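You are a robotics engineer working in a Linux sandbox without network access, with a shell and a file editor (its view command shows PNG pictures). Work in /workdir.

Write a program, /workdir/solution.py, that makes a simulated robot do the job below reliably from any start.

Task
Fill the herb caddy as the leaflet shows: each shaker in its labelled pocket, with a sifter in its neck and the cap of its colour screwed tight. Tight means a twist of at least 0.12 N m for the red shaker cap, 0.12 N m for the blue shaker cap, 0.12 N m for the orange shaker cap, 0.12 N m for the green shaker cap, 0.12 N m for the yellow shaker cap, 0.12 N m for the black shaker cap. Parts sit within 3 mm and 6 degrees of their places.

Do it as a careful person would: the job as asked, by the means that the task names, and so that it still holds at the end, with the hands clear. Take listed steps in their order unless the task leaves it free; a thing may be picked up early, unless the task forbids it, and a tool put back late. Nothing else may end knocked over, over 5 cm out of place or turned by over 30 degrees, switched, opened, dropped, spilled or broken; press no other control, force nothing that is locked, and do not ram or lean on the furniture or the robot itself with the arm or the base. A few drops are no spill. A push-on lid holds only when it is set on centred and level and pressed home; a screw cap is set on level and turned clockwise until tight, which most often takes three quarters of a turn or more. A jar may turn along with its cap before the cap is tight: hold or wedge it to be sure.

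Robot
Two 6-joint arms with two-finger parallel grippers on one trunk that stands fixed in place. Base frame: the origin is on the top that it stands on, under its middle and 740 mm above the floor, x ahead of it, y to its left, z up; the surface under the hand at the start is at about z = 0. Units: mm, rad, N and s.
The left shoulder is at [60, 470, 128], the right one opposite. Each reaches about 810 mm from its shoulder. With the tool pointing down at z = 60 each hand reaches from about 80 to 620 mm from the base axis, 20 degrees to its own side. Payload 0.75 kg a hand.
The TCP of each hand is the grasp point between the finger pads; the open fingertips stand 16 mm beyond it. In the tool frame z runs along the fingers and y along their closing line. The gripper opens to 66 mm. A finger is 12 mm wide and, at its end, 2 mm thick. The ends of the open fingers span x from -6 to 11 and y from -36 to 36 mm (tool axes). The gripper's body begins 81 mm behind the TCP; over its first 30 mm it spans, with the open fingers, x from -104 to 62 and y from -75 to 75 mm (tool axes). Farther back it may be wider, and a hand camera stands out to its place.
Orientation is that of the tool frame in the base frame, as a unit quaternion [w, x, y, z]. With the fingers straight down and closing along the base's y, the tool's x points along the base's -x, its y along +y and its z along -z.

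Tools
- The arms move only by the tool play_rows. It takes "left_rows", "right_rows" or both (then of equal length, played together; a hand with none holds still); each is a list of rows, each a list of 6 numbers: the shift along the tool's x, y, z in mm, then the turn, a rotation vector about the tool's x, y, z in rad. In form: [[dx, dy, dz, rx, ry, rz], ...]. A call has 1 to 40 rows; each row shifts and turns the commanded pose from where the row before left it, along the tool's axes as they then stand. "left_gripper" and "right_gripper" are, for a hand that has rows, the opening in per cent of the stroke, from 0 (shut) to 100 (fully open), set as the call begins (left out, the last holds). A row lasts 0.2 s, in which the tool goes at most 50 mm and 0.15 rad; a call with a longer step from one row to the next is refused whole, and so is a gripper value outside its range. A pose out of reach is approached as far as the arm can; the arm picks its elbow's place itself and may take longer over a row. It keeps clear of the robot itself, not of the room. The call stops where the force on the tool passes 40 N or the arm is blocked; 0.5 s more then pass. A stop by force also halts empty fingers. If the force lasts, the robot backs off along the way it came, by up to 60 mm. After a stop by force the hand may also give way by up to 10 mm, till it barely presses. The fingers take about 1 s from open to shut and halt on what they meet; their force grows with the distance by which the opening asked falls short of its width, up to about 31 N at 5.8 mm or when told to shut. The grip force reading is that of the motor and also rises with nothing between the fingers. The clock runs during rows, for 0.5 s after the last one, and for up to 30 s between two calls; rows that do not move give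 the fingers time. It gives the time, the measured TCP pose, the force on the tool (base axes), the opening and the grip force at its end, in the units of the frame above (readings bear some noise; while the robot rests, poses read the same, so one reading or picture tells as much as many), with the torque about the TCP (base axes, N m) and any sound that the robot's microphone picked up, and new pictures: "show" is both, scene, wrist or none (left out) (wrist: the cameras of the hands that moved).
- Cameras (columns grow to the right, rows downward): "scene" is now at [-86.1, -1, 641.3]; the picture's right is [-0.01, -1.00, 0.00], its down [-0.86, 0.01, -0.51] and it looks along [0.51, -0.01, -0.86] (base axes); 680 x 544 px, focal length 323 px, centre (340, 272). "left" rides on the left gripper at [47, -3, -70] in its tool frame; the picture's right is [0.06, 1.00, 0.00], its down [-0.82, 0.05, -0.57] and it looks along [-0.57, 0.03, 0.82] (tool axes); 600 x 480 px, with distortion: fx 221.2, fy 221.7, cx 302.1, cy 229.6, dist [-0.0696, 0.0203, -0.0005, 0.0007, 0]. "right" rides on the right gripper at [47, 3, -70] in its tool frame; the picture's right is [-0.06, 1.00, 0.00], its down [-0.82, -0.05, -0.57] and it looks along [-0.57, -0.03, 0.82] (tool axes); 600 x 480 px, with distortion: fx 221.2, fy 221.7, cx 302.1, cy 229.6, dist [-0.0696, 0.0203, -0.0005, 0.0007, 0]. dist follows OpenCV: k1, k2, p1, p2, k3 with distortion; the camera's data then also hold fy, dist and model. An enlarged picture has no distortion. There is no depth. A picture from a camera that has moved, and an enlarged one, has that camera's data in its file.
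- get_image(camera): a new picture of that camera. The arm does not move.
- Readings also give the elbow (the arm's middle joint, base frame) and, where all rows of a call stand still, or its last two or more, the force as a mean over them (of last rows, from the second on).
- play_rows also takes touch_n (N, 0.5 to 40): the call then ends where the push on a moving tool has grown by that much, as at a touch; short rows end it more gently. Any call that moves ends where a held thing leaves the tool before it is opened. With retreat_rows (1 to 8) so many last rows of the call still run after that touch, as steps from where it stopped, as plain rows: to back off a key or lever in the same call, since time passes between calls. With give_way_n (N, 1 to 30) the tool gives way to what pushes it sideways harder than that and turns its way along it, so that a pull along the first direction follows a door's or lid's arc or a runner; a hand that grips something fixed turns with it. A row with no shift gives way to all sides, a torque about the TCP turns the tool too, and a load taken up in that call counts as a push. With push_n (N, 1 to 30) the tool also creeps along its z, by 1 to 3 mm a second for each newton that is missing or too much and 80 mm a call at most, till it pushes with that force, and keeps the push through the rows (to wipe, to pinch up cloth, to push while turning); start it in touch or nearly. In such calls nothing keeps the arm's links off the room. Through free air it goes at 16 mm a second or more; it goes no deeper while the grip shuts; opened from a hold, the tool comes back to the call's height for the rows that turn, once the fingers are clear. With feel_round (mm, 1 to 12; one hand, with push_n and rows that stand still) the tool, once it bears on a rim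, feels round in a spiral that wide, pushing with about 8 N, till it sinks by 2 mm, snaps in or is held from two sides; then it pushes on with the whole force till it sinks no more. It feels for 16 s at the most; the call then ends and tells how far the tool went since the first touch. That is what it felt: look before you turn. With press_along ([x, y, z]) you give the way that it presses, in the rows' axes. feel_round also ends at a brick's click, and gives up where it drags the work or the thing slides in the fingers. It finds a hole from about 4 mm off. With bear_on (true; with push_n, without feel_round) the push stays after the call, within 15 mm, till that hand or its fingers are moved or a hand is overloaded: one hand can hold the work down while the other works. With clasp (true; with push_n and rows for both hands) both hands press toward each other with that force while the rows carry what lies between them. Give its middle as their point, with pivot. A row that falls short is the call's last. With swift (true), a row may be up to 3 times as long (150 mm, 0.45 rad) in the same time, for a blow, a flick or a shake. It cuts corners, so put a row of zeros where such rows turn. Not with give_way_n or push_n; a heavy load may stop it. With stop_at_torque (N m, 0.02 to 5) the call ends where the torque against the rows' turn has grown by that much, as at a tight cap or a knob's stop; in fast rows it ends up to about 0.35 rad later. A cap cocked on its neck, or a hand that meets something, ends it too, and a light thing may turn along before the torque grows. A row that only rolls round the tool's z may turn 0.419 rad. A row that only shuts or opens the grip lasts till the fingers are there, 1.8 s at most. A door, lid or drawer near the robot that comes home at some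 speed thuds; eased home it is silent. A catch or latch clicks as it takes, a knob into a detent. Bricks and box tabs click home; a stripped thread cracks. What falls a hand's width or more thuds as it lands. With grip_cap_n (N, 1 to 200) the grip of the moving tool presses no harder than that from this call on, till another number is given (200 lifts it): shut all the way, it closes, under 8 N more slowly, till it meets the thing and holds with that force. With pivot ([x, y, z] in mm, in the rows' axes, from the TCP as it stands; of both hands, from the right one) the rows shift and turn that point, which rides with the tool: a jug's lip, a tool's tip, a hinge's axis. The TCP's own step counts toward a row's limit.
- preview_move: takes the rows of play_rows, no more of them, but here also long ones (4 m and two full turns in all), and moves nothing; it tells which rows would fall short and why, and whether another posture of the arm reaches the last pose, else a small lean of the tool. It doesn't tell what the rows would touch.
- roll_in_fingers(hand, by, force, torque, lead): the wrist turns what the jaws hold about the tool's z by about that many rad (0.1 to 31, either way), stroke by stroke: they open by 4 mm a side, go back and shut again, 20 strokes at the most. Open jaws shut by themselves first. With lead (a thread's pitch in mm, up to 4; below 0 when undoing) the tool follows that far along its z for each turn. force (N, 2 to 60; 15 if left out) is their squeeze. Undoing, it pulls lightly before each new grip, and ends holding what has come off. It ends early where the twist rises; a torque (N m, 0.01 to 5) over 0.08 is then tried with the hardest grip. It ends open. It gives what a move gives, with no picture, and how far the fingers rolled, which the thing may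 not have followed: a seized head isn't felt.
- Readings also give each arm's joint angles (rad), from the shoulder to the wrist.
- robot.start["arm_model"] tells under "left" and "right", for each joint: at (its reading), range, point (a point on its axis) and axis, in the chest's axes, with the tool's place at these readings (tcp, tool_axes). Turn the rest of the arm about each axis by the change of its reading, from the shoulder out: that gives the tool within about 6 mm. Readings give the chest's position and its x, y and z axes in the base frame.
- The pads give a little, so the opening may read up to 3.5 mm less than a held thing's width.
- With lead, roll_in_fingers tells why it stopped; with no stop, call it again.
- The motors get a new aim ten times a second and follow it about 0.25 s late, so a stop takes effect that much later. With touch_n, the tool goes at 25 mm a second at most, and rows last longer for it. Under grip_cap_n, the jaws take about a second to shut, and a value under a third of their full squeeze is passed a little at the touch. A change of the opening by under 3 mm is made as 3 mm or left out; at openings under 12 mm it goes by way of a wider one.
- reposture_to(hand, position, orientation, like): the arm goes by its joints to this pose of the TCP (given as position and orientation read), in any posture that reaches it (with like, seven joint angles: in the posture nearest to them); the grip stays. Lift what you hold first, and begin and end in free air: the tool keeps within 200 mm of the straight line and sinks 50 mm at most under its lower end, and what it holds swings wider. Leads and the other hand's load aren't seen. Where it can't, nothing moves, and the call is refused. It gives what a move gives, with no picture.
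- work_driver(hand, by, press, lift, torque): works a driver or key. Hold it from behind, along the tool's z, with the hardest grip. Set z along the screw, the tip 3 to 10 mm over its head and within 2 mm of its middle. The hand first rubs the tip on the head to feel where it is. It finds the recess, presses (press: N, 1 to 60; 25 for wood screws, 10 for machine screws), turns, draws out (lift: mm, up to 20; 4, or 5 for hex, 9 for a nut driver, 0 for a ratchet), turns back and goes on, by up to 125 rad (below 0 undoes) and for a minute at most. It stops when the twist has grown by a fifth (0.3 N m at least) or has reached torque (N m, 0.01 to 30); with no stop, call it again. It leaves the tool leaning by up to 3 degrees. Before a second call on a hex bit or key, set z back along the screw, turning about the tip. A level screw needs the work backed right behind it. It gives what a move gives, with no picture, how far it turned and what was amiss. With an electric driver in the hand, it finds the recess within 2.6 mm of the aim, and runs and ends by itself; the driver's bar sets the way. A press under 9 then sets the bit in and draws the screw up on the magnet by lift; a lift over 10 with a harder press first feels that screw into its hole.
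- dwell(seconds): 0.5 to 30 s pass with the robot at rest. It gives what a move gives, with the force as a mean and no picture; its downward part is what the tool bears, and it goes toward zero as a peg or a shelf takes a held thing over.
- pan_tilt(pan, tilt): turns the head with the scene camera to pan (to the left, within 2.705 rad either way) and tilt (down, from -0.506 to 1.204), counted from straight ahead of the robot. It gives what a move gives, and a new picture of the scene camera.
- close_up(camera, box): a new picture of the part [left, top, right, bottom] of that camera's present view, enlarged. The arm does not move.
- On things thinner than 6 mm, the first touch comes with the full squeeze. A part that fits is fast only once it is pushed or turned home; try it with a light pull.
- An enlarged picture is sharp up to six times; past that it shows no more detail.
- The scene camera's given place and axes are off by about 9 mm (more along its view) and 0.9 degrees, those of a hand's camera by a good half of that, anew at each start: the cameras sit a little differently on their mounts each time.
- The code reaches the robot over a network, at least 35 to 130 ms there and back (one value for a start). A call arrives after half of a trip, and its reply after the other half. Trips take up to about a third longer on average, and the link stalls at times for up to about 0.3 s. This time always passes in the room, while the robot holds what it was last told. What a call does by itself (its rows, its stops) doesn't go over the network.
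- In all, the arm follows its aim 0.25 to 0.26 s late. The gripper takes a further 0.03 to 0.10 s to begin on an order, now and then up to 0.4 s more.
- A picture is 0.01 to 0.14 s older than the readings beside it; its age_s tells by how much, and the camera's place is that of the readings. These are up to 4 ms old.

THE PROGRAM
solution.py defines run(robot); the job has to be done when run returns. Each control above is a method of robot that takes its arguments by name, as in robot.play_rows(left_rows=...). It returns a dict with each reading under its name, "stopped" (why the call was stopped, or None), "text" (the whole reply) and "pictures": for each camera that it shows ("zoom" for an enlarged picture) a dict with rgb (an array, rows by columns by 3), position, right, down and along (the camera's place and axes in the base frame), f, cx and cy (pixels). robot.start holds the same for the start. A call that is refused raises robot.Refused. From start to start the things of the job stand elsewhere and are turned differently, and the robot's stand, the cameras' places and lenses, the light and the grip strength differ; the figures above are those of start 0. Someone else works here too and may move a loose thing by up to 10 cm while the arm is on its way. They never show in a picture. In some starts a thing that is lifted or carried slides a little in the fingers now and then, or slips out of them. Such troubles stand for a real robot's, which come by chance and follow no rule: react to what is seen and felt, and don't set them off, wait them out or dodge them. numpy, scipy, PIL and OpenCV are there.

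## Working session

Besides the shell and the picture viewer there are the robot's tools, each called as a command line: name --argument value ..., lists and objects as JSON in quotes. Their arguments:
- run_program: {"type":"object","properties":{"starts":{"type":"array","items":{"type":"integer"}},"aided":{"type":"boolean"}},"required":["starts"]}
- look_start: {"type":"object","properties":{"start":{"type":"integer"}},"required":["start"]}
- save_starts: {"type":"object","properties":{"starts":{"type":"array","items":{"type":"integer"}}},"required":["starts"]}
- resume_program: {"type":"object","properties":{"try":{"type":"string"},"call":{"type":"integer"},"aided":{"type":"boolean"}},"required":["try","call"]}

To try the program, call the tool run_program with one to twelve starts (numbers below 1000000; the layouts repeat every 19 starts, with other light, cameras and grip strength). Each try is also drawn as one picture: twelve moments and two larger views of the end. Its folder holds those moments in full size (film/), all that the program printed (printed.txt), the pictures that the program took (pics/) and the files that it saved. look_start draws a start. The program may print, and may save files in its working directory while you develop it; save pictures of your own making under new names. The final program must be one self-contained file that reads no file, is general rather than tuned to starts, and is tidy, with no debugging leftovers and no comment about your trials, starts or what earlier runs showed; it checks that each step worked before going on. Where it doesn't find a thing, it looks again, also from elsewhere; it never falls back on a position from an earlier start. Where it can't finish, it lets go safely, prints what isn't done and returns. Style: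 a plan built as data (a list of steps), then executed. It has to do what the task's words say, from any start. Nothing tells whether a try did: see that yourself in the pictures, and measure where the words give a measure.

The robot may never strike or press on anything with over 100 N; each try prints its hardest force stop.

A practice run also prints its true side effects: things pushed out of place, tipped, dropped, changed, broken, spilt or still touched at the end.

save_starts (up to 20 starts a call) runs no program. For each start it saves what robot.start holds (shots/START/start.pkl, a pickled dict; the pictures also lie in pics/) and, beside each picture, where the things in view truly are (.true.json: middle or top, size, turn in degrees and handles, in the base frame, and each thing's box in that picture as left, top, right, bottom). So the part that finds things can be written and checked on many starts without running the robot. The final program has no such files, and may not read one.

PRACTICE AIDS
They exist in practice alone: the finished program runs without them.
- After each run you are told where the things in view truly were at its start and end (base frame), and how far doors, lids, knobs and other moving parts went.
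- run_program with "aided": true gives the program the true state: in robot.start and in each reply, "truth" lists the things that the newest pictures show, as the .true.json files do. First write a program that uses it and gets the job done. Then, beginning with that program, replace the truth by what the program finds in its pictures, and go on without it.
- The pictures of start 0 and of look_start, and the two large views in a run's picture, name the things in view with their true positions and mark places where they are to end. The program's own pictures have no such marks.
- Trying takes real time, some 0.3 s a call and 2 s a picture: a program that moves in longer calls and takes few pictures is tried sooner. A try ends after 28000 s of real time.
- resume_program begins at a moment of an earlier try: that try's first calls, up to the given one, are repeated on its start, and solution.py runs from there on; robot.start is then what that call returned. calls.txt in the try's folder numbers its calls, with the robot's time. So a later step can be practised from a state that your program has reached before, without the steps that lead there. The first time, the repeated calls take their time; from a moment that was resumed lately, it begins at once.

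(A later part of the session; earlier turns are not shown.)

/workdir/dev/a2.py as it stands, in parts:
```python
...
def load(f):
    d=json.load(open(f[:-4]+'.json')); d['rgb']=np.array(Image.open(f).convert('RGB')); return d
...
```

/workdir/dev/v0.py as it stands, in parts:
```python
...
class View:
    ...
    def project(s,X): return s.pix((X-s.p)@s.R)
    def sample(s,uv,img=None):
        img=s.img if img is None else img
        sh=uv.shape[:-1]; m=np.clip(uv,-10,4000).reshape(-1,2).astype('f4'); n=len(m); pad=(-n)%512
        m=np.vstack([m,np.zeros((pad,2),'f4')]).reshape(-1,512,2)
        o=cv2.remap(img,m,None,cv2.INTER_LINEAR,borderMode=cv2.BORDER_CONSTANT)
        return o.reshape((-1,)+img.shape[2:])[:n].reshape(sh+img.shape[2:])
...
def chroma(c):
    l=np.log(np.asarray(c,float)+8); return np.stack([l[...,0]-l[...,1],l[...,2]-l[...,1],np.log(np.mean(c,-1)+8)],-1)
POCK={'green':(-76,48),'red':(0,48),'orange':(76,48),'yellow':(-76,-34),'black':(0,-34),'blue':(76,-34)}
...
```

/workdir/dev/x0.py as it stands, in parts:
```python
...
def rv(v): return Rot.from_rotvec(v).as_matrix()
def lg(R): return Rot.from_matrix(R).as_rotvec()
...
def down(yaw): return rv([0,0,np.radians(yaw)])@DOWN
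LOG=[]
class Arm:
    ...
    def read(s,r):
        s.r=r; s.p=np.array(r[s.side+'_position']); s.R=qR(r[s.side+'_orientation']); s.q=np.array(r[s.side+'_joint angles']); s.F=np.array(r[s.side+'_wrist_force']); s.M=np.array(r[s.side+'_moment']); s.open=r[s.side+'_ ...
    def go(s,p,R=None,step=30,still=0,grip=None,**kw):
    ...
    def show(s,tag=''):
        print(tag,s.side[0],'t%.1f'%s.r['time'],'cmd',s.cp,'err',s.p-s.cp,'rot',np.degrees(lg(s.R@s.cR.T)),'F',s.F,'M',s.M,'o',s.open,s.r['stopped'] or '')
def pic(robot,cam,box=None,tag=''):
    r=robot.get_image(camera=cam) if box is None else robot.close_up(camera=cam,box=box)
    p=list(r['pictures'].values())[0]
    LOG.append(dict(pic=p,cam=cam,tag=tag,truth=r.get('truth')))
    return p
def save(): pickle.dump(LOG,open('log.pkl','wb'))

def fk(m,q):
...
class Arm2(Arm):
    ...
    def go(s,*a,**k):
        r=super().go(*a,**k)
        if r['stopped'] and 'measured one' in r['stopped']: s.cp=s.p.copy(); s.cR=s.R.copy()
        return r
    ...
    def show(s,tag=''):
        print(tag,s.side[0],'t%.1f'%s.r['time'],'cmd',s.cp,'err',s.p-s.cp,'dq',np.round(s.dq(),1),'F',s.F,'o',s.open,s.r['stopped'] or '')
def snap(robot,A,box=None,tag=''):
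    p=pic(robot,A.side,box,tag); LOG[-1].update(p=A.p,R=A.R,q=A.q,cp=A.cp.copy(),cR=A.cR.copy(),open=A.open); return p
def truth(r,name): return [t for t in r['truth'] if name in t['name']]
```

```bash
cd /workdir; cat > dev/a4.py <<'EOF'
import sys; sys.path.insert(0,'dev')
from v0 import *
from scipy.optimize import least_squares
out=pickle.load(open('dev/cal.pkl','rb'))
for s in out:
    st=pickle.load(open(f'runs/004_start{s}/log.pkl','rb'))[0]['start']
    for side in ('right','left'):
        m=st['arm_model'][side]; D=[d for d in out[s] if d['side']==side and d['n']>108]
        def model(x,d):
            P,T,J=fk(m,d['q'])
            dq=x[:6]*1e-3
            r=np.hypot(*(P[:2]-np.array(m['point'][0][:2])))
            dq=dq+np.array([0,x[12],x[13],0,0,0])*1e-3*(r-450)/450
            q2=d['q']+np.insert(dq,2,0); P2,T2,_=fk(m,q2)
            dR=T2@T.T; Rt=dR@d['R']; pt=d['p']+P2-P+x[14:17]
            return pt+Rt@(d['R'].T@(d['vp']-d['p'])+x[6:9]), Rt@rv(x[9:12]*1e-3)@d['R'].T@d['vR']
        for name,sb in (('joints',.01),('joints+base',5)):
            def res(x):
                o=[]
                for d in D:
                    pc,Rc=model(x,d); e=lg(d['Rc']@Rc.T)
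                    lever=d['p']-d['vp']+[0,0,-60]
                    o.append(np.r_[(d['pc']-pc+np.cross(e,lever))/.4,e/.002])
                return np.r_[np.concatenate(o),x/np.array([30]*6+[4]*3+[8]*3+[15,15]+[sb]*3)]
            r=least_squares(res,np.zeros(17),loss='soft_l1'); e=res(r.x)[:-17].reshape(-1,6)
            print(s,side,name,len(D),'dq',r.x[:6].round(0),'cam',r.x[6:9].round(1),r.x[9:12].round(0),'flex',r.x[12:14].round(0),'base',r.x[14:].round(1),'| rms mm',(np.sqrt((e[:,:3]**2).mean(0))*.4),'deg',np.degrees(np.sqrt((e[:,3:]**2).mean(0))*.002))
EOF
python3 dev/a4.py; python3 -c "
from PIL import Image
import glob, numpy as np
ims=[np.array(Image.open(f).convert('RGB').resize((600,480))) for s in (0,1) for f in sorted(glob.glob(f'runs/004_start{s}/pics/*zoom.png'))]
Image.fromarray(np.vstack([np.hstack(ims[0:2]),np.hstack(ims[2:4])])).save('pics/m.png')
"
```

```text
0 right joints 17 dq [ 10. -11.   4. -21.   3. -15.] cam [-1.7 -0.5  5.5] [ 8.  6. -1.] flex [13. -3.] base [-0.  0. -0.] | rms mm [0.32 0.55 0.16] deg [0.11 0.07 0.06]
0 right joints+base 17 dq [ -2.   1. -10. -21.   5. -26.] cam [-1.7 -0.6  1.3] [ 8.  6. -1.] flex [ 7. -6.] base [-6.4  0.4 -2.6] | rms mm [0.18 0.12 0.16] deg [0.12 0.07 0.06]
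0 left joints 16 dq [ 18.  17. -15. -40. -10. -70.] cam [-1.3  0.8  1.5] [-12.   2.   2.] flex [-4. -5.] base [ 0. -0. -0.] | rms mm [0.38 0.29 0.26] deg [0.1  0.07 0.02]
0 left joints+base 16 dq [ 21.   0.   3. -41. -11. -67.] cam [-1.1  0.9  1.5] [-12.   2.   2.] flex [4. 0.] base [ 3.3 -3.3 -2.2] | rms mm [0.19 0.13 0.17] deg [0.07 0.06 0.02]
1 right joints 15 dq [-13. -29.  15.  52.   2. -65.] cam [ 0.8 -3.5 10. ] [-7.  3. -1.] flex [ 4. 10.] base [-0. -0. -0.] | rms mm [0.49 0.48 0.64] deg [0.08 0.16 0.2 ]
1 right joints+base 15 dq [-15.  -6.  -2.  52.  -3. -68.] cam [ 0.5 -3.5  2. ] [-7.  3. -1.] flex [-4. -2.] base [-4.  -3.2 -2. ] | rms mm [0.23 0.37 0.66] deg [0.1  0.13 0.2 ]
1 left joints 14 dq [ -0. -11.   6.   9.   5.  28.] cam [5.  1.1 2.6] [-5.  7. -2.] flex [5. 6.] base [ 0.  0. -0.] | rms mm [0.31 0.28 0.54] deg [0.1  0.21 0.18]
1 left joints+base 14 dq [  4. -10.   5.   9.   5.  32.] cam [5.  1.  0.8] [-6.  7. -2.] flex [5. 3.] base [ 1.6  1.7 -1.4] | rms mm [0.27 0.24 0.54] deg [0.1  0.21 0.18]
9 right joints 14 dq [ 10.  10. -17. -25.   6. -12.] cam [0.4 1.5 8.2] [-1.  7. -1.] flex [-7.  2.] base [ 0.  0. -0.] | rms mm [0.28 0.48 0.44] deg [0.15 0.05 0.1 ]
9 right joints+base 14 dq [ 17.  -2.  -6. -25.   7.  -5.] cam [0.5 1.6 2.4] [-1.  7. -1.] flex [-3.  6.] base [ 4.6  0.5 -7.9] | rms mm [0.24 0.27 0.41] deg [0.14 0.05 0.1 ]
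9 left joints 16 dq [ 32.   4.  -5. -80.   1. -14.] cam [ 4.3  3.9 -1.3] [1. 8. 0.] flex [ 15. -20.] base [-0. -0.  0.] | rms mm [0.44 0.51 0.66] deg [0.09 0.06 0.16]
9 left joints+base 16 dq [ 21.   5.  -5. -80.  -1. -23.] cam [ 4.4  4.  -0.5] [1. 8. 0.] flex [ 11. -12.] base [-4.5 -2.5  1.3] | rms mm [0.27 0.33 0.66] deg [0.09 0.05 0.15]
```

View /workdir/pics/m.png

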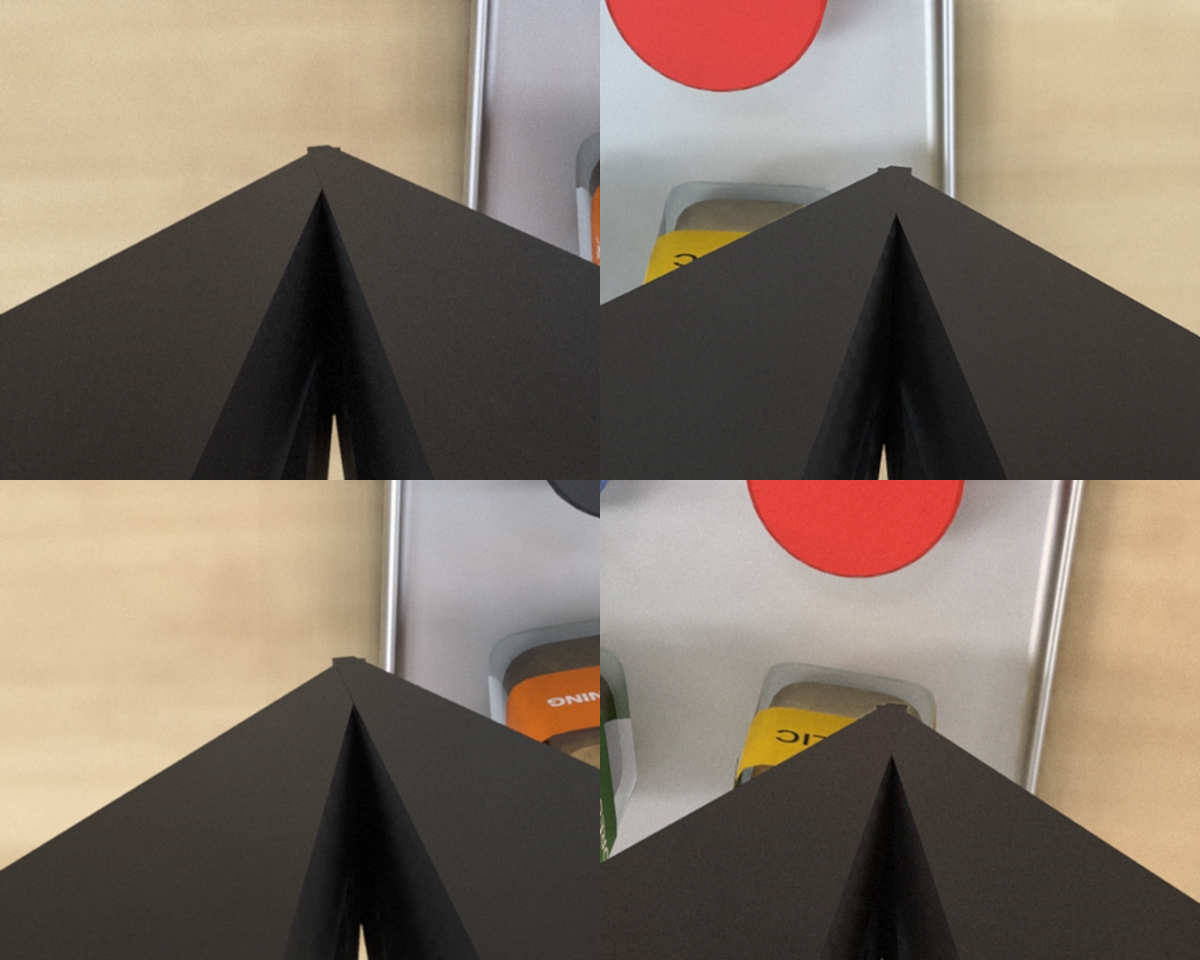

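```bash
cd /workdir; cat > dev/a5.py <<'EOF'
import sys; sys.path.insert(0,'dev')
from v0 import *
for s in range(19):
    th=json.load(open(f'shots/{s}/pics/000_scene.true.json'))['things']
    c=[t for t in th if 'caddy' in t['name']][0]; R=rv([0,0,np.radians(c['yaw'])])[:2,:2]
    P=np.array(list(POCK.values()))@R.T+c['centre'][:2]
    def rr(P): return np.stack([np.hypot(P[:,0]-60,P[:,1]-470),np.hypot(P[:,0]-60,P[:,1]+470)])
    need=next(d for d in range(0,200,2) if rr(P-[d,0]).min(0).max()<=548)
    # leaflet from scene picture is not in truth
    print(s,c['centre'][:2],c['yaw'],'max r',rr(P).min(0).max().round(),'after 45:',rr(P-[45,0]).min(0).max().round(),'pull for 548:',need,'| L',rr(P)[0].round().astype(int),'R',rr(P)[1].round().astype(int))
EOF
python3 dev/a5.py
cat dev/x0.py > solution.py; cat >> solution.py <<'EOF'
def zoom(robot,X,w,tag=''):
    p=robot.start['pictures']['scene']; C=(np.array(X)-p['position'])@np.array([p['right'],p['down'],p['along']]).T
    u,v=p['f']*C[:2]/C[2]+[p['cx'],p['cy']]; pic(robot,'scene',[int(u-w),int(v-w*.8),int(u+w),int(v+w*.8)],tag)
def run(robot):
    L=Arm2(robot,'left'); R=Arm2(robot,'right')
    LOG.append(dict(start=robot.start))
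    L.go([300,400,250],down(0)); R.go([300,-400,250],down(0))
    pic(robot,'scene')
    zoom(robot,[560,0,120],130)
    for y in (0,90,179):
        R.go([200,-120,150],down(y)); zoom(robot,[200,-120,220],100)
    R.go([200,-120,150],down(90))
    R.go([200,-120,150],down(0))
    s=np.array(truth(robot.start,'sifter')[-1]['centre']); print(s)
    # side views: tool leaning so that the camera looks nearly level
    R.go([190,-150,200],down(0))
    R.go([190,-178,40],rv([0,-0.6,0])@down(0)); snap(robot,R); snap(robot,R,[200,100,400,260]); snap(robot,R,[225,20,375,140])
    R.go([190,-178,200],down(0))
    R.go([330,-178,150],down(0))
    R.go([330,-178,75],rv([0,-0.5,0])@down(0)); snap(robot,R); snap(robot,R,[200,100,400,260])
    R.go([330,-178,150],down(0))
    R.go([400,-178,140],down(0)); snap(robot,R); snap(robot,R,[200,60,400,220])
    R.go([330,-300,200],down(0))
    L.go([250,200,200],down(0)); L.go([380,200,200],down(-60)); snap(robot,L)
    save()
EOF
```

```text
0 [306.0, 25.0] 19.0 max r 559.0 after 45: 534.0 pull for 548: 20 | L [453 461 482 535 542 559] R [539 587 641 476 529 588]
1 [362.0, 15.0] -90.0 max r 574.0 after 45: 548.0 pull for 548: 46 | L [516 574 636 464 528 595] R [661 598 538 622 554 489]
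2 [330.0, -21.0] 95.0 max r 545.0 after 45: 521.0 pull for 548: 0 | L [615 543 472 644 575 508] R [434 497 563 488 545 606]
3 [358.0, -83.0] 158.0 max r 545.0 after 45: 515.0 pull for 548: 0 | L [717 660 606 669 607 548] R [471 442 426 545 521 507]
4 [327.0, 12.0] -93.0 max r 558.0 after 45: 534.0 pull for 548: 18 | L [500 558 620 448 512 579] R [640 574 509 608 537 468]
5 [301.0, 33.0] -64.0 max r 555.0 after 45: 531.0 pull for 548: 14 | L [429 504 579 423 499 574] R [643 596 555 584 532 485]
6 [352.0, -29.0] 178.0 max r 596.0 after 45: 569.0 pull for 548: 84 | L [660 619 585 596 550 511] R [535 489 450 599 558 525]
7 [303.0, 30.0] 170.0 max r 538.0 after 45: 513.0 pull for 548: 0 | L [588 541 500 530 477 430] R [538 510 493 613 589 574]
8 [294.0, 54.0] 86.0 max r 517.0 after 45: 496.0 pull for 548: 0 | L [521 453 387 560 497 438] R [486 559 633 517 586 657]
9 [323.0, -7.0] 180.0 max r 558.0 after 45: 532.0 pull for 548: 18 | L [625 587 557 558 515 481] R [536 491 455 602 562 531]
10 [298.0, 36.0] -7.0 max r 557.0 after 45: 533.0 pull for 548: 18 | L [413 457 508 485 523 569] R [588 605 631 507 527 557]
11 [348.0, 35.0] -78.0 max r 563.0 after 45: 536.0 pull for 548: 26 | L [474 541 610 439 510 583] R [670 614 563 620 559 503]
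12 [335.0, -14.0] 28.0 max r 584.0 after 45: 558.0 pull for 548: 64 | L [512 509 517 594 591 598] R [498 559 622 450 516 584]
13 [355.0, 20.0] -95.0 max r 569.0 after 45: 543.0 pull for 548: 38 | L [515 569 628 458 518 581] R [661 595 530 629 558 489]
14 [292.0, 27.0] -66.0 max r 542.0 after 45: 518.0 pull for 548: 0 | L [431 505 581 423 499 575] R [635 586 542 578 523 474]
15 [375.0, 2.0] -90.0 max r 592.0 after 45: 566.0 pull for 548: 78 | L [534 592 654 482 546 612] R [657 595 537 616 549 486]
16 [385.0, 29.0] -101.0 max r 584.0 after 45: 556.0 pull for 548: 60 | L [539 584 635 472 523 580] R [684 615 548 656 584 512]
17 [373.0, -39.0] -88.0 max r 563.0 after 45: 536.0 pull for 548: 26 | L [561 623 687 515 582 650] R [622 563 509 576 512 452]
18 [291.0, 53.0] -177.0 max r 555.0 after 45: 531.0 pull for 548: 14 | L [555 520 495 487 446 416] R [570 529 497 639 602 574]
```

run_program --starts '[1]' --aided true

```text
start 1: the program ran to its end; ended at 36 s after 30 calls; force stops 0; side effects: none; picture: runs/005_start1/film.png
truly, at the start (base frame, mm): bamboo herb caddy middle [362.0, 15.0, 17.0], turned -90.0 degrees; garlic shaker middle [400.0, 388.0, 41.0], turned -94.0 degrees; white sifter middle [254.0, 387.0, 11.0], turned -89.0 degrees; oregano shaker middle [400.0, 316.0, 41.0], turned -85.0 degrees; white sifter middle [254.0, 315.0, 11.0], turned -89.0 degrees; salt shaker middle [401.0, 244.0, 41.0], turned -81.0 degrees; white sifter middle [255.0, 243.0, 11.0], turned -89.0 degrees; chilli shaker middle [394.0, -178.0, 41.0], turned -95.0 degrees; white sifter middle [248.0, -178.0, 11.0], turned -90.0 degrees; pepper shaker middle [394.0, -250.0, 41.0], turned -86.0 degrees; white sifter middle [263.0, -292.0, 11.0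], turned -21.0 degrees; seasoning shaker middle [394.0, -322.0, 41.0], turned -82.0 degrees; white sifter middle [172.0, -279.0, 7.0], turned -27.0 degrees; red shaker cap middle [327.0, 388.0, 15.0], turned -89.0 degrees; blue shaker cap middle [327.0, 316.0, 15.0], turned -89.0 degrees; orange shaker cap middle [328.0, 244.0, 15.0], turned -89.0 degrees
truly, at the end (base frame, mm): bamboo herb caddy middle [362.0, 15.0, 17.0], turned -90.0 degrees; garlic shaker middle [400.0, 388.0, 41.0], turned -94.0 degrees; white sifter middle [254.0, 387.0, 11.0], turned -89.0 degrees; oregano shaker middle [400.0, 316.0, 41.0], turned -85.0 degrees; white sifter middle [254.0, 315.0, 11.0], turned -89.0 degrees; salt shaker middle [401.0, 244.0, 41.0], turned -81.0 degrees; white sifter middle [255.0, 243.0, 11.0], turned -89.0 degrees; chilli shaker middle [394.0, -178.0, 41.0], turned -95.0 degrees; white sifter middle [248.0, -178.0, 11.0], turned -90.0 degrees; pepper shaker middle [394.0, -250.0, 41.0], turned -86.0 degrees; white sifter middle [263.0, -292.0, 11.0], turned -21.0 degrees; seasoning shaker middle [394.0, -322.0, 41.0], turned -82.0 degrees; white sifter middle [172.0, -279.0, 7.0], turned -27.0 degrees; red shaker cap middle [327.0, 388.0, 15.0], turned -89.0 degrees; blue shaker cap middle [327.0, 316.0, 15.0], turned -89.0 degrees; orange shaker cap middle [328.0, 244.0, 15.0], turned -89.0 degrees
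[ 172. -279.    7.]
```

```bash
cd /workdir; cat > dev/mont.py <<'EOF'
import sys, numpy as np
from PIL import Image, ImageDraw
def mont(ims,out='pics/m.png',cols=2,w=680,labels=None):
    T=[]
    for i,im in enumerate(ims):
        if isinstance(im,str): im=Image.open(im).convert('RGB')
        elif isinstance(im,np.ndarray): im=Image.fromarray(np.clip(im,0,255).astype('u1'))
        im=im.resize((w,int(w*.8)),Image.LANCZOS)
        if labels: ImageDraw.Draw(im).text((4,4),str(labels[i]),fill=(255,0,255))
        T.append(np.array(im))
    while len(T)%cols: T.append(T[0]*0)
    Image.fromarray(np.vstack([np.hstack(T[i:i+cols]) for i in range(0,len(T),cols)])).save(out)
if __name__=='__main__':
    mont(sys.argv[3:],cols=int(sys.argv[1]),w=int(sys.argv[2]),labels=[f.split('/')[-1] for f in sys.argv[3:]])
EOF
ls runs/005_start1/pics/*.png | tail -13; python3 dev/mont.py 2 640 $(ls runs/005_start1/pics/*zoom.png | head -4); cp pics/m.png pics/m2.png;  python3 dev/mont.py 2 640 $(ls runs/005_start1/pics/*zoom.png | tail -4)
```

```text
runs/005_start1/pics/003_scene.png
runs/005_start1/pics/004_zoom.png
runs/005_start1/pics/006_zoom.png
runs/005_start1/pics/009_zoom.png
runs/005_start1/pics/011_zoom.png
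runs/005_start1/pics/018_right.png
runs/005_start1/pics/019_zoom.png
runs/005_start1/pics/020_zoom.png
runs/005_start1/pics/024_right.png
runs/005_start1/pics/025_zoom.png
runs/005_start1/pics/029_right.png
runs/005_start1/pics/030_zoom.png
runs/005_start1/pics/035_left.png
```

View /workdir/pics/m2.png

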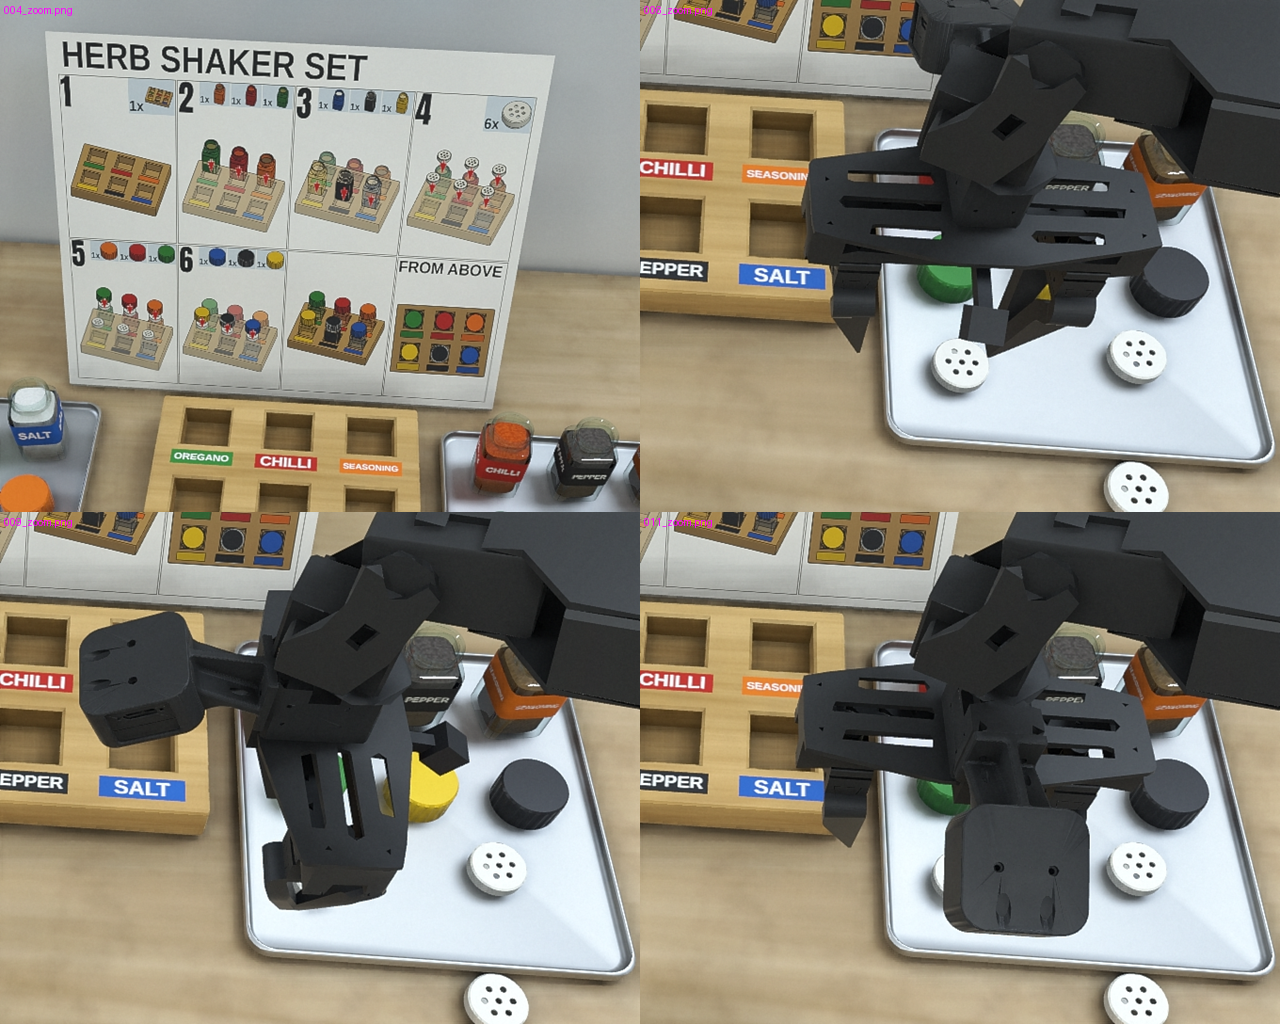

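View /workdir/pics/m.png

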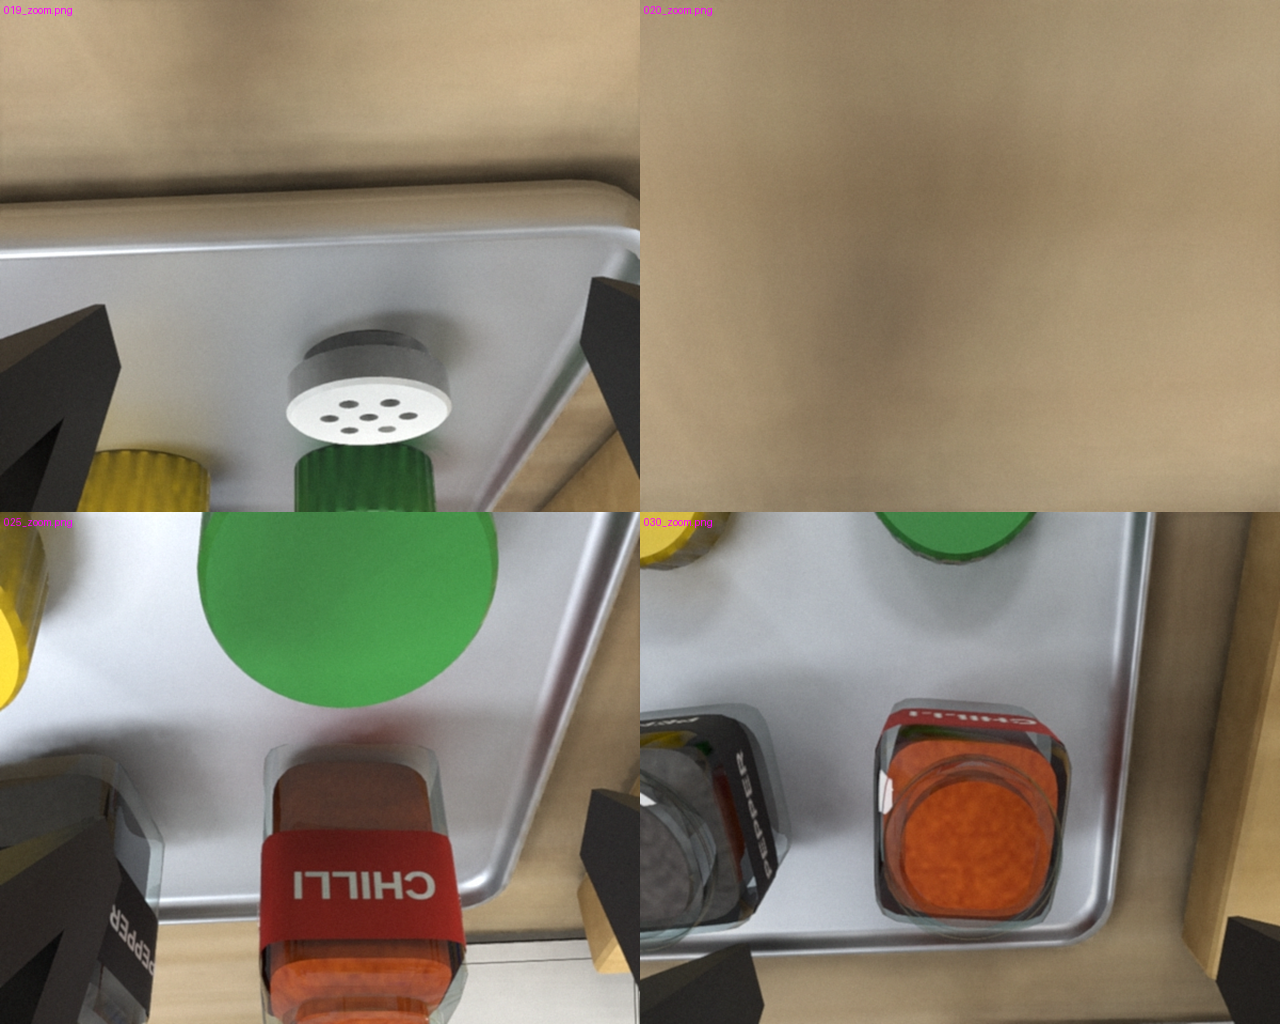

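```bash
cd /workdir; cat > dev/a6.py <<'EOF'
import sys; sys.path.insert(0,'dev')
from v0 import *
from scipy.optimize import least_squares
def load(f):
    d=json.load(open(f[:-4]+'.json')); d['rgb']=np.array(Image.open(f).convert('RGB')); return d
v=View(load('runs/005_start1/pics/004_zoom.png'))
uv=np.array([(46,33),(554,57),(492,403),(71,384)])*1.0625
def f(x):
    cx,cy,yaw,lean,w,h=x; R=rv([0,0,yaw]); up=np.array([np.sin(lean),0,np.cos(lean)])
    P=np.array([[0,w/2,0]+up*h,[0,-w/2,0]+up*h,[0,-w/2,0],[0,w/2,0]])@R.T+[cx,cy,2]
    return (v.project(P)-uv).ravel()
r=least_squares(f,[500,0,0,.3,400,300]); print(r.x,np.degrees(r.x[2:4]),r.fun)
# leaflet's lower edge in every layout
for s in range(19):
    st=pickle.load(open(f'shots/{s}/start.pkl','rb')); v=View(st['pictures']['scene'])
    X,Y=np.meshgrid(np.arange(380,640,2.),np.arange(-300,300,4.),indexing='ij'); c=v.sample(v.project(np.stack([X,Y,0*X+2],-1)))
    ch=chroma(c); wood=np.median(chroma(v.sample(v.project(np.array([[x,y,0.] for x in range(60,160,10) for y in range(-150,150,10)])))),0)
    white=(ch[...,1]-wood[1]>.2)&(ch[...,2]>wood[2]-.15)
    th=json.load(open(f'shots/{s}/pics/000_scene.true.json'))['things']; cad=[t for t in th if 'caddy' in t['name']][0]
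    cols=np.abs(Y[0]-cad['centre'][1])<100
    first=[X[np.argmax(np.convolve(white[:,j],np.ones(4),'valid')>=4),0] for j in np.where(cols)[0]]
    print(s,cad['centre'][:2],cad['yaw'],'leaflet foot x',np.percentile(first,[25,50,75]))
EOF
python3 dev/a6.py; python3 dev/mont.py 2 600 runs/005_start1/pics/018_right.png runs/005_start1/pics/024_right.png runs/005_start1/pics/029_right.png runs/005_start1/pics/035_left.png
```

```text
[496.49  32.76  -0.01   0.52 427.86 303.19] [-0.34 29.82] [-0.75  1.9  -0.78 -1.95  0.89  2.58  0.95 -2.51]
0 [306.0, 25.0] 19.0 leaflet foot x [380. 380. 380.]
1 [362.0, 15.0] -90.0 leaflet foot x [380. 380. 380.]
2 [330.0, -21.0] 95.0 leaflet foot x [380. 380. 380.]
3 [358.0, -83.0] 158.0 leaflet foot x [556. 564. 564.]
4 [327.0, 12.0] -93.0 leaflet foot x [380. 380. 380.]
5 [301.0, 33.0] -64.0 leaflet foot x [380. 380. 380.]
6 [352.0, -29.0] 178.0 leaflet foot x [380. 380. 380.]
7 [303.0, 30.0] 170.0 leaflet foot x [380. 380. 380.]
8 [294.0, 54.0] 86.0 leaflet foot x [380. 380. 380.]
9 [323.0, -7.0] 180.0 leaflet foot x [380. 380. 380.]
10 [298.0, 36.0] -7.0 leaflet foot x [380. 380. 380.]
11 [348.0, 35.0] -78.0 leaflet foot x [380. 380. 380.]
12 [335.0, -14.0] 28.0 leaflet foot x [380. 380. 380.]
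13 [355.0, 20.0] -95.0 leaflet foot x [380. 380. 380.]
14 [292.0, 27.0] -66.0 leaflet foot x [380. 380. 380.]
15 [375.0, 2.0] -90.0 leaflet foot x [380. 380. 380.]
16 [385.0, 29.0] -101.0 leaflet foot x [380. 380. 380.]
17 [373.0, -39.0] -88.0 leaflet foot x [380. 380. 380.]
18 [291.0, 53.0] -177.0 leaflet foot x [380. 380. 380.]
```

View /workdir/pics/m.png

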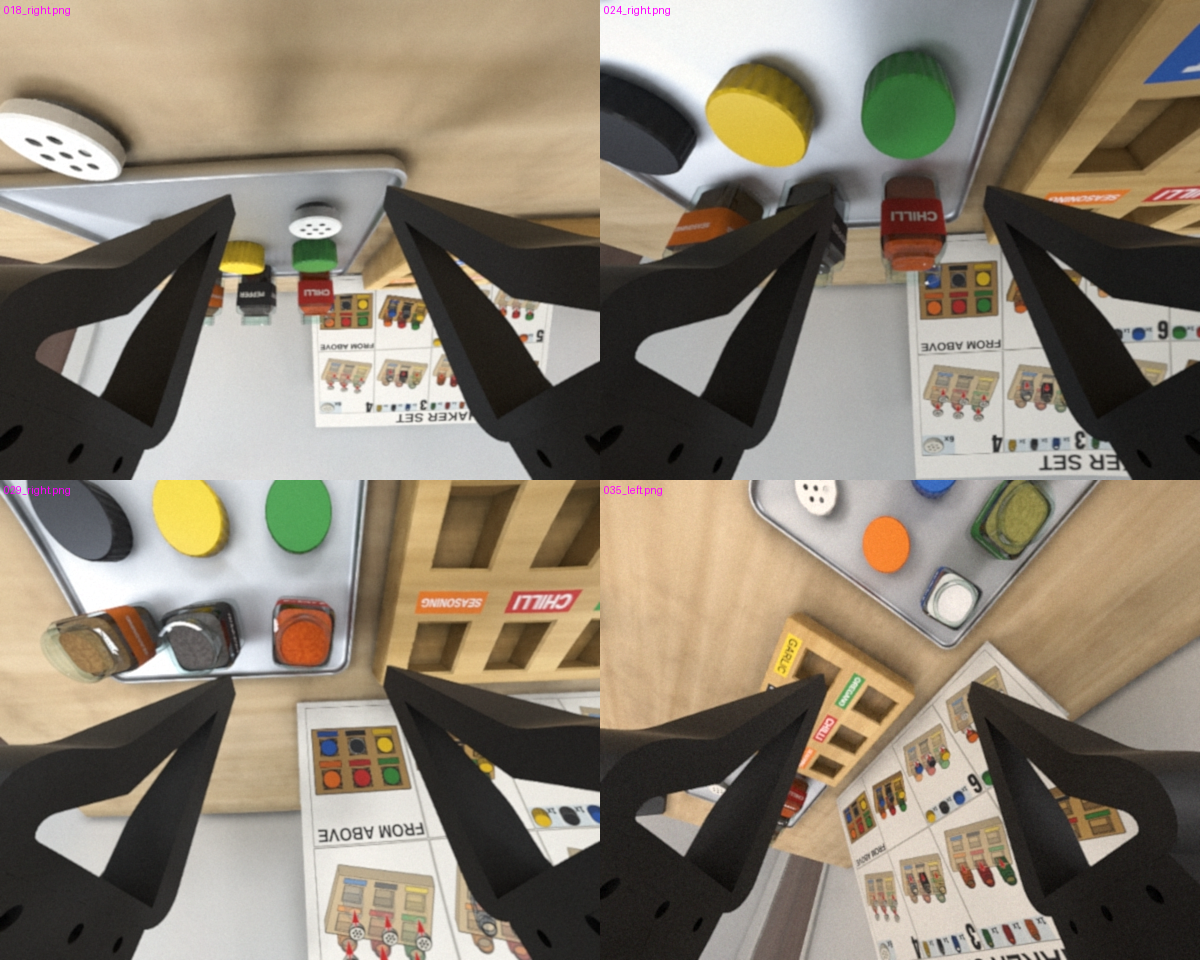

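```bash
cd /workdir; cat dev/x0.py > solution.py; cat >> solution.py <<'EOF'
def Rq(R):
    x,y,z,w=Rot.from_matrix(R).as_quat(); return [float(w),float(x),float(y),float(z)]
def run(robot):
    import sys
    sys.stdout=open('out.txt','w')
    L=Arm2(robot,'left'); R=Arm2(robot,'right')
    R.go([300,-100,200],down(0)); R.show()
    r=robot.preview_move(right_rows=[[0,0,0,0,0,0],[0,0,10,0,0,0],[0,400,0,0,0,0]]); print(r)
    t=time.time()
    r=robot.reposture_to(hand='right',position=[320,-60,150],orientation=Rq(down(0)),like=R.q.tolist()); R.read(r); R.cp=np.array([320.,-60,150]); R.cR=down(0); R.show('repost'); print(r['text'][:200],time.time()-t)
    R.go(R.cp,still=5); R.show('still')
    r=robot.reposture_to(hand='right',position=[320,-60,150],orientation=Rq(down(0)),like=R.q.tolist()); R.read(r); R.show('repost again')
    # joint space steps
    qc=R.q.copy()
    for _ in range(4):
        P,T,J=fk(R.m,qc); qc+=np.insert(np.linalg.solve(J,np.r_[R.cp-P,lg(R.cR@T.T)]),2,0)
    idx=[0,1,3,4,5,6]
    def step(d,still=0,n=1):
        nonlocal qc
        q0=R.q.copy(); qc=qc+np.insert(np.array(d)*1e-3,2,0); P,T,_=fk(R.m,qc); R.go(P,T,still=still,step=max(1,np.linalg.norm(P-R.cp))/n+1e-6)
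        print('d',d,'moved',((R.q-q0)[idx]*1e3).round(),'lag',((qc-R.q)[idx]*1e3).round(),'F',R.F)
    for j in range(6):
        for a in (30,6,6,0,-6,-6,-6,-6,-6,-30,0,12,12,-6):
            d=[0]*6; d[j]=a; step(d,still=0 if a else 3)
    for a in (40,6,6,0,-60,-6,-6,0,30,6): step([a,a,-a,a,a,a],still=0 if a else 3,n=3)
    sys.stdout.flush()
EOF
```

```text
(no output)
```

run_program --starts '[4]'

```text
start 4: the program crashed; ended at 2 s after 3 calls; force stops 0; side effects: none; picture: runs/006_start4/film.png
truly, at the start (base frame, mm): bamboo herb caddy middle [327.0, 12.0, 17.0], turned -93.0 degrees; garlic shaker middle [380.0, 395.0, 41.0], turned -89.0 degrees; white sifter middle [234.0, 379.0, 11.0], turned -84.0 degrees; oregano shaker middle [388.0, 323.0, 41.0], turned -80.0 degrees; white sifter middle [242.0, 307.0, 11.0], turned -84.0 degrees; salt shaker middle [396.0, 252.0, 41.0], turned -76.0 degrees; white sifter middle [250.0, 235.0, 11.0], turned -84.0 degrees; chilli shaker middle [402.0, -183.0, 41.0], turned -95.0 degrees; white sifter middle [256.0, -183.0, 11.0], turned -90.0 degrees; pepper shaker middle [401.0, -255.0, 41.0], turned -86.0 degrees; white sifter middle [243.0, -354.0, 11.0], turned 24.0 degrees; seasoning shaker middle [401.0, -327.0, 41.0], turned -82.0 degrees; white sifter middle [89.0, -263.0, 7.0], turned 50.0 degrees; red shaker cap middle [307.0, 387.0, 15.0], turned -84.0 degrees; blue shaker cap middle [315.0, 315.0, 15.0], turned -84.0 degrees; orange shaker cap middle [323.0, 244.0, 15.0], turned -84.0 degrees
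truly, at the end (base frame, mm): bamboo herb caddy middle [327.0, 12.0, 17.0], turned -93.0 degrees; garlic shaker middle [380.0, 395.0, 41.0], turned -89.0 degrees; white sifter middle [234.0, 379.0, 11.0], turned -84.0 degrees; oregano shaker middle [388.0, 323.0, 41.0], turned -80.0 degrees; white sifter middle [242.0, 307.0, 11.0], turned -84.0 degrees; salt shaker middle [396.0, 252.0, 41.0], turned -76.0 degrees; white sifter middle [250.0, 235.0, 11.0], turned -84.0 degrees; chilli shaker middle [402.0, -183.0, 41.0], turned -95.0 degrees; white sifter middle [256.0, -183.0, 11.0], turned -90.0 degrees; pepper shaker middle [401.0, -255.0, 41.0], turned -86.0 degrees; white sifter middle [243.0, -354.0, 11.0], turned 24.0 degrees; seasoning shaker middle [401.0, -327.0, 41.0], turned -82.0 degrees; white sifter middle [89.0, -263.0, 7.0], turned 50.0 degrees; red shaker cap middle [307.0, 387.0, 15.0], turned -84.0 degrees; blue shaker cap middle [315.0, 315.0, 15.0], turned -84.0 degrees; orange shaker cap middle [323.0, 244.0, 15.0], turned -84.0 degrees
Traceback (most recent call last):
  File "solution.py", line 71, in run
    r=robot.reposture_to(hand='right',position=[320,-60,150],orientation=Rq(down(0)),like=R.q.tolist()); R.read(r); R.cp=np.array([320.,-60,150]); R.cR=down(0); R.show('repost'); print(r['text'][:200],time.time()-t)
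Refused: it found no way there; nothing moved
```

```bash
cd /workdir; cat runs/006_start4/out.txt | tr -s ' ' | sed 's/\. / /g; s/\.\]/]/g; s/, / /g' | cut -c1-700
```

```text
 r t1.6 cmd [ 300 -100 200] err [-1.9 -3.2 0.7] dq [ 0.9 -7.9 9.3 -2.7 6.4 -1.1] F [-5.1 -6.9 -2.6] o 66.0 
{'stopped': None 'text': 'right hand would fall short: row 3 (row 3: the arm would meet the other arm; short by 329.0 mm and 0.0 rad; no clear posture reaches the last pose from here)' 'right hand would fall short': 'row 3 (row 3: the arm would meet the other arm; short by 329.0 mm and 0.0 rad; no clear posture reaches the last pose from here)' 'pictures': {}}
```

```bash
cd /workdir; sed -i "s/    R.go(\[300,-100,200\],down(0)); R.show()/    L.go([300,400,220],down(0)); R.go([300,-100,200],down(0)); R.show()/" solution.py
```

```text
(no output)
```

run_program --starts '[4]' --aided true

```text
start 4: the program ran to its end; ended at 91 s after 100 calls; force stops 0; side effects: none; picture: runs/007_start4/film.png
truly, at the start (base frame, mm): bamboo herb caddy middle [327.0, 12.0, 17.0], turned -93.0 degrees; garlic shaker middle [380.0, 395.0, 41.0], turned -89.0 degrees; white sifter middle [234.0, 379.0, 11.0], turned -84.0 degrees; oregano shaker middle [388.0, 323.0, 41.0], turned -80.0 degrees; white sifter middle [242.0, 307.0, 11.0], turned -84.0 degrees; salt shaker middle [396.0, 252.0, 41.0], turned -76.0 degrees; white sifter middle [250.0, 235.0, 11.0], turned -84.0 degrees; chilli shaker middle [402.0, -183.0, 41.0], turned -95.0 degrees; white sifter middle [256.0, -183.0, 11.0], turned -90.0 degrees; pepper shaker middle [401.0, -255.0, 41.0], turned -86.0 degrees; white sifter middle [243.0, -354.0, 11.0], turned 24.0 degrees; seasoning shaker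 middle [401.0, -327.0, 41.0], turned -82.0 degrees; white sifter middle [89.0, -263.0, 7.0], turned 50.0 degrees; red shaker cap middle [307.0, 387.0, 15.0], turned -84.0 degrees; blue shaker cap middle [315.0, 315.0, 15.0], turned -84.0 degrees; orange shaker cap middle [323.0, 244.0, 15.0], turned -84.0 degrees
truly, at the end (base frame, mm): bamboo herb caddy middle [327.0, 12.0, 17.0], turned -93.0 degrees; garlic shaker middle [380.0, 395.0, 41.0], turned -89.0 degrees; white sifter middle [234.0, 379.0, 11.0], turned -84.0 degrees; oregano shaker middle [388.0, 323.0, 41.0], turned -80.0 degrees; white sifter middle [242.0, 307.0, 11.0], turned -84.0 degrees; salt shaker middle [396.0, 252.0, 41.0], turned -76.0 degrees; white sifter middle [250.0, 235.0, 11.0], turned -84.0 degrees; chilli shaker middle [402.0, -183.0, 41.0], turned -95.0 degrees; white sifter middle [256.0, -183.0, 11.0], turned -90.0 degrees; pepper shaker middle [401.0, -255.0, 41.0], turned -86.0 degrees; white sifter middle [243.0, -354.0, 11.0], turned 24.0 degrees; seasoning shaker middle [401.0, -327.0, 41.0], turned -82.0 degrees; white sifter middle [89.0, -263.0, 7.0], turned 50.0 degrees; red shaker cap middle [307.0, 387.0, 15.0], turned -84.0 degrees; blue shaker cap middle [315.0, 315.0, 15.0], turned -84.0 degrees; orange shaker cap middle [323.0, 244.0, 15.0], turned -84.0 degrees
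```

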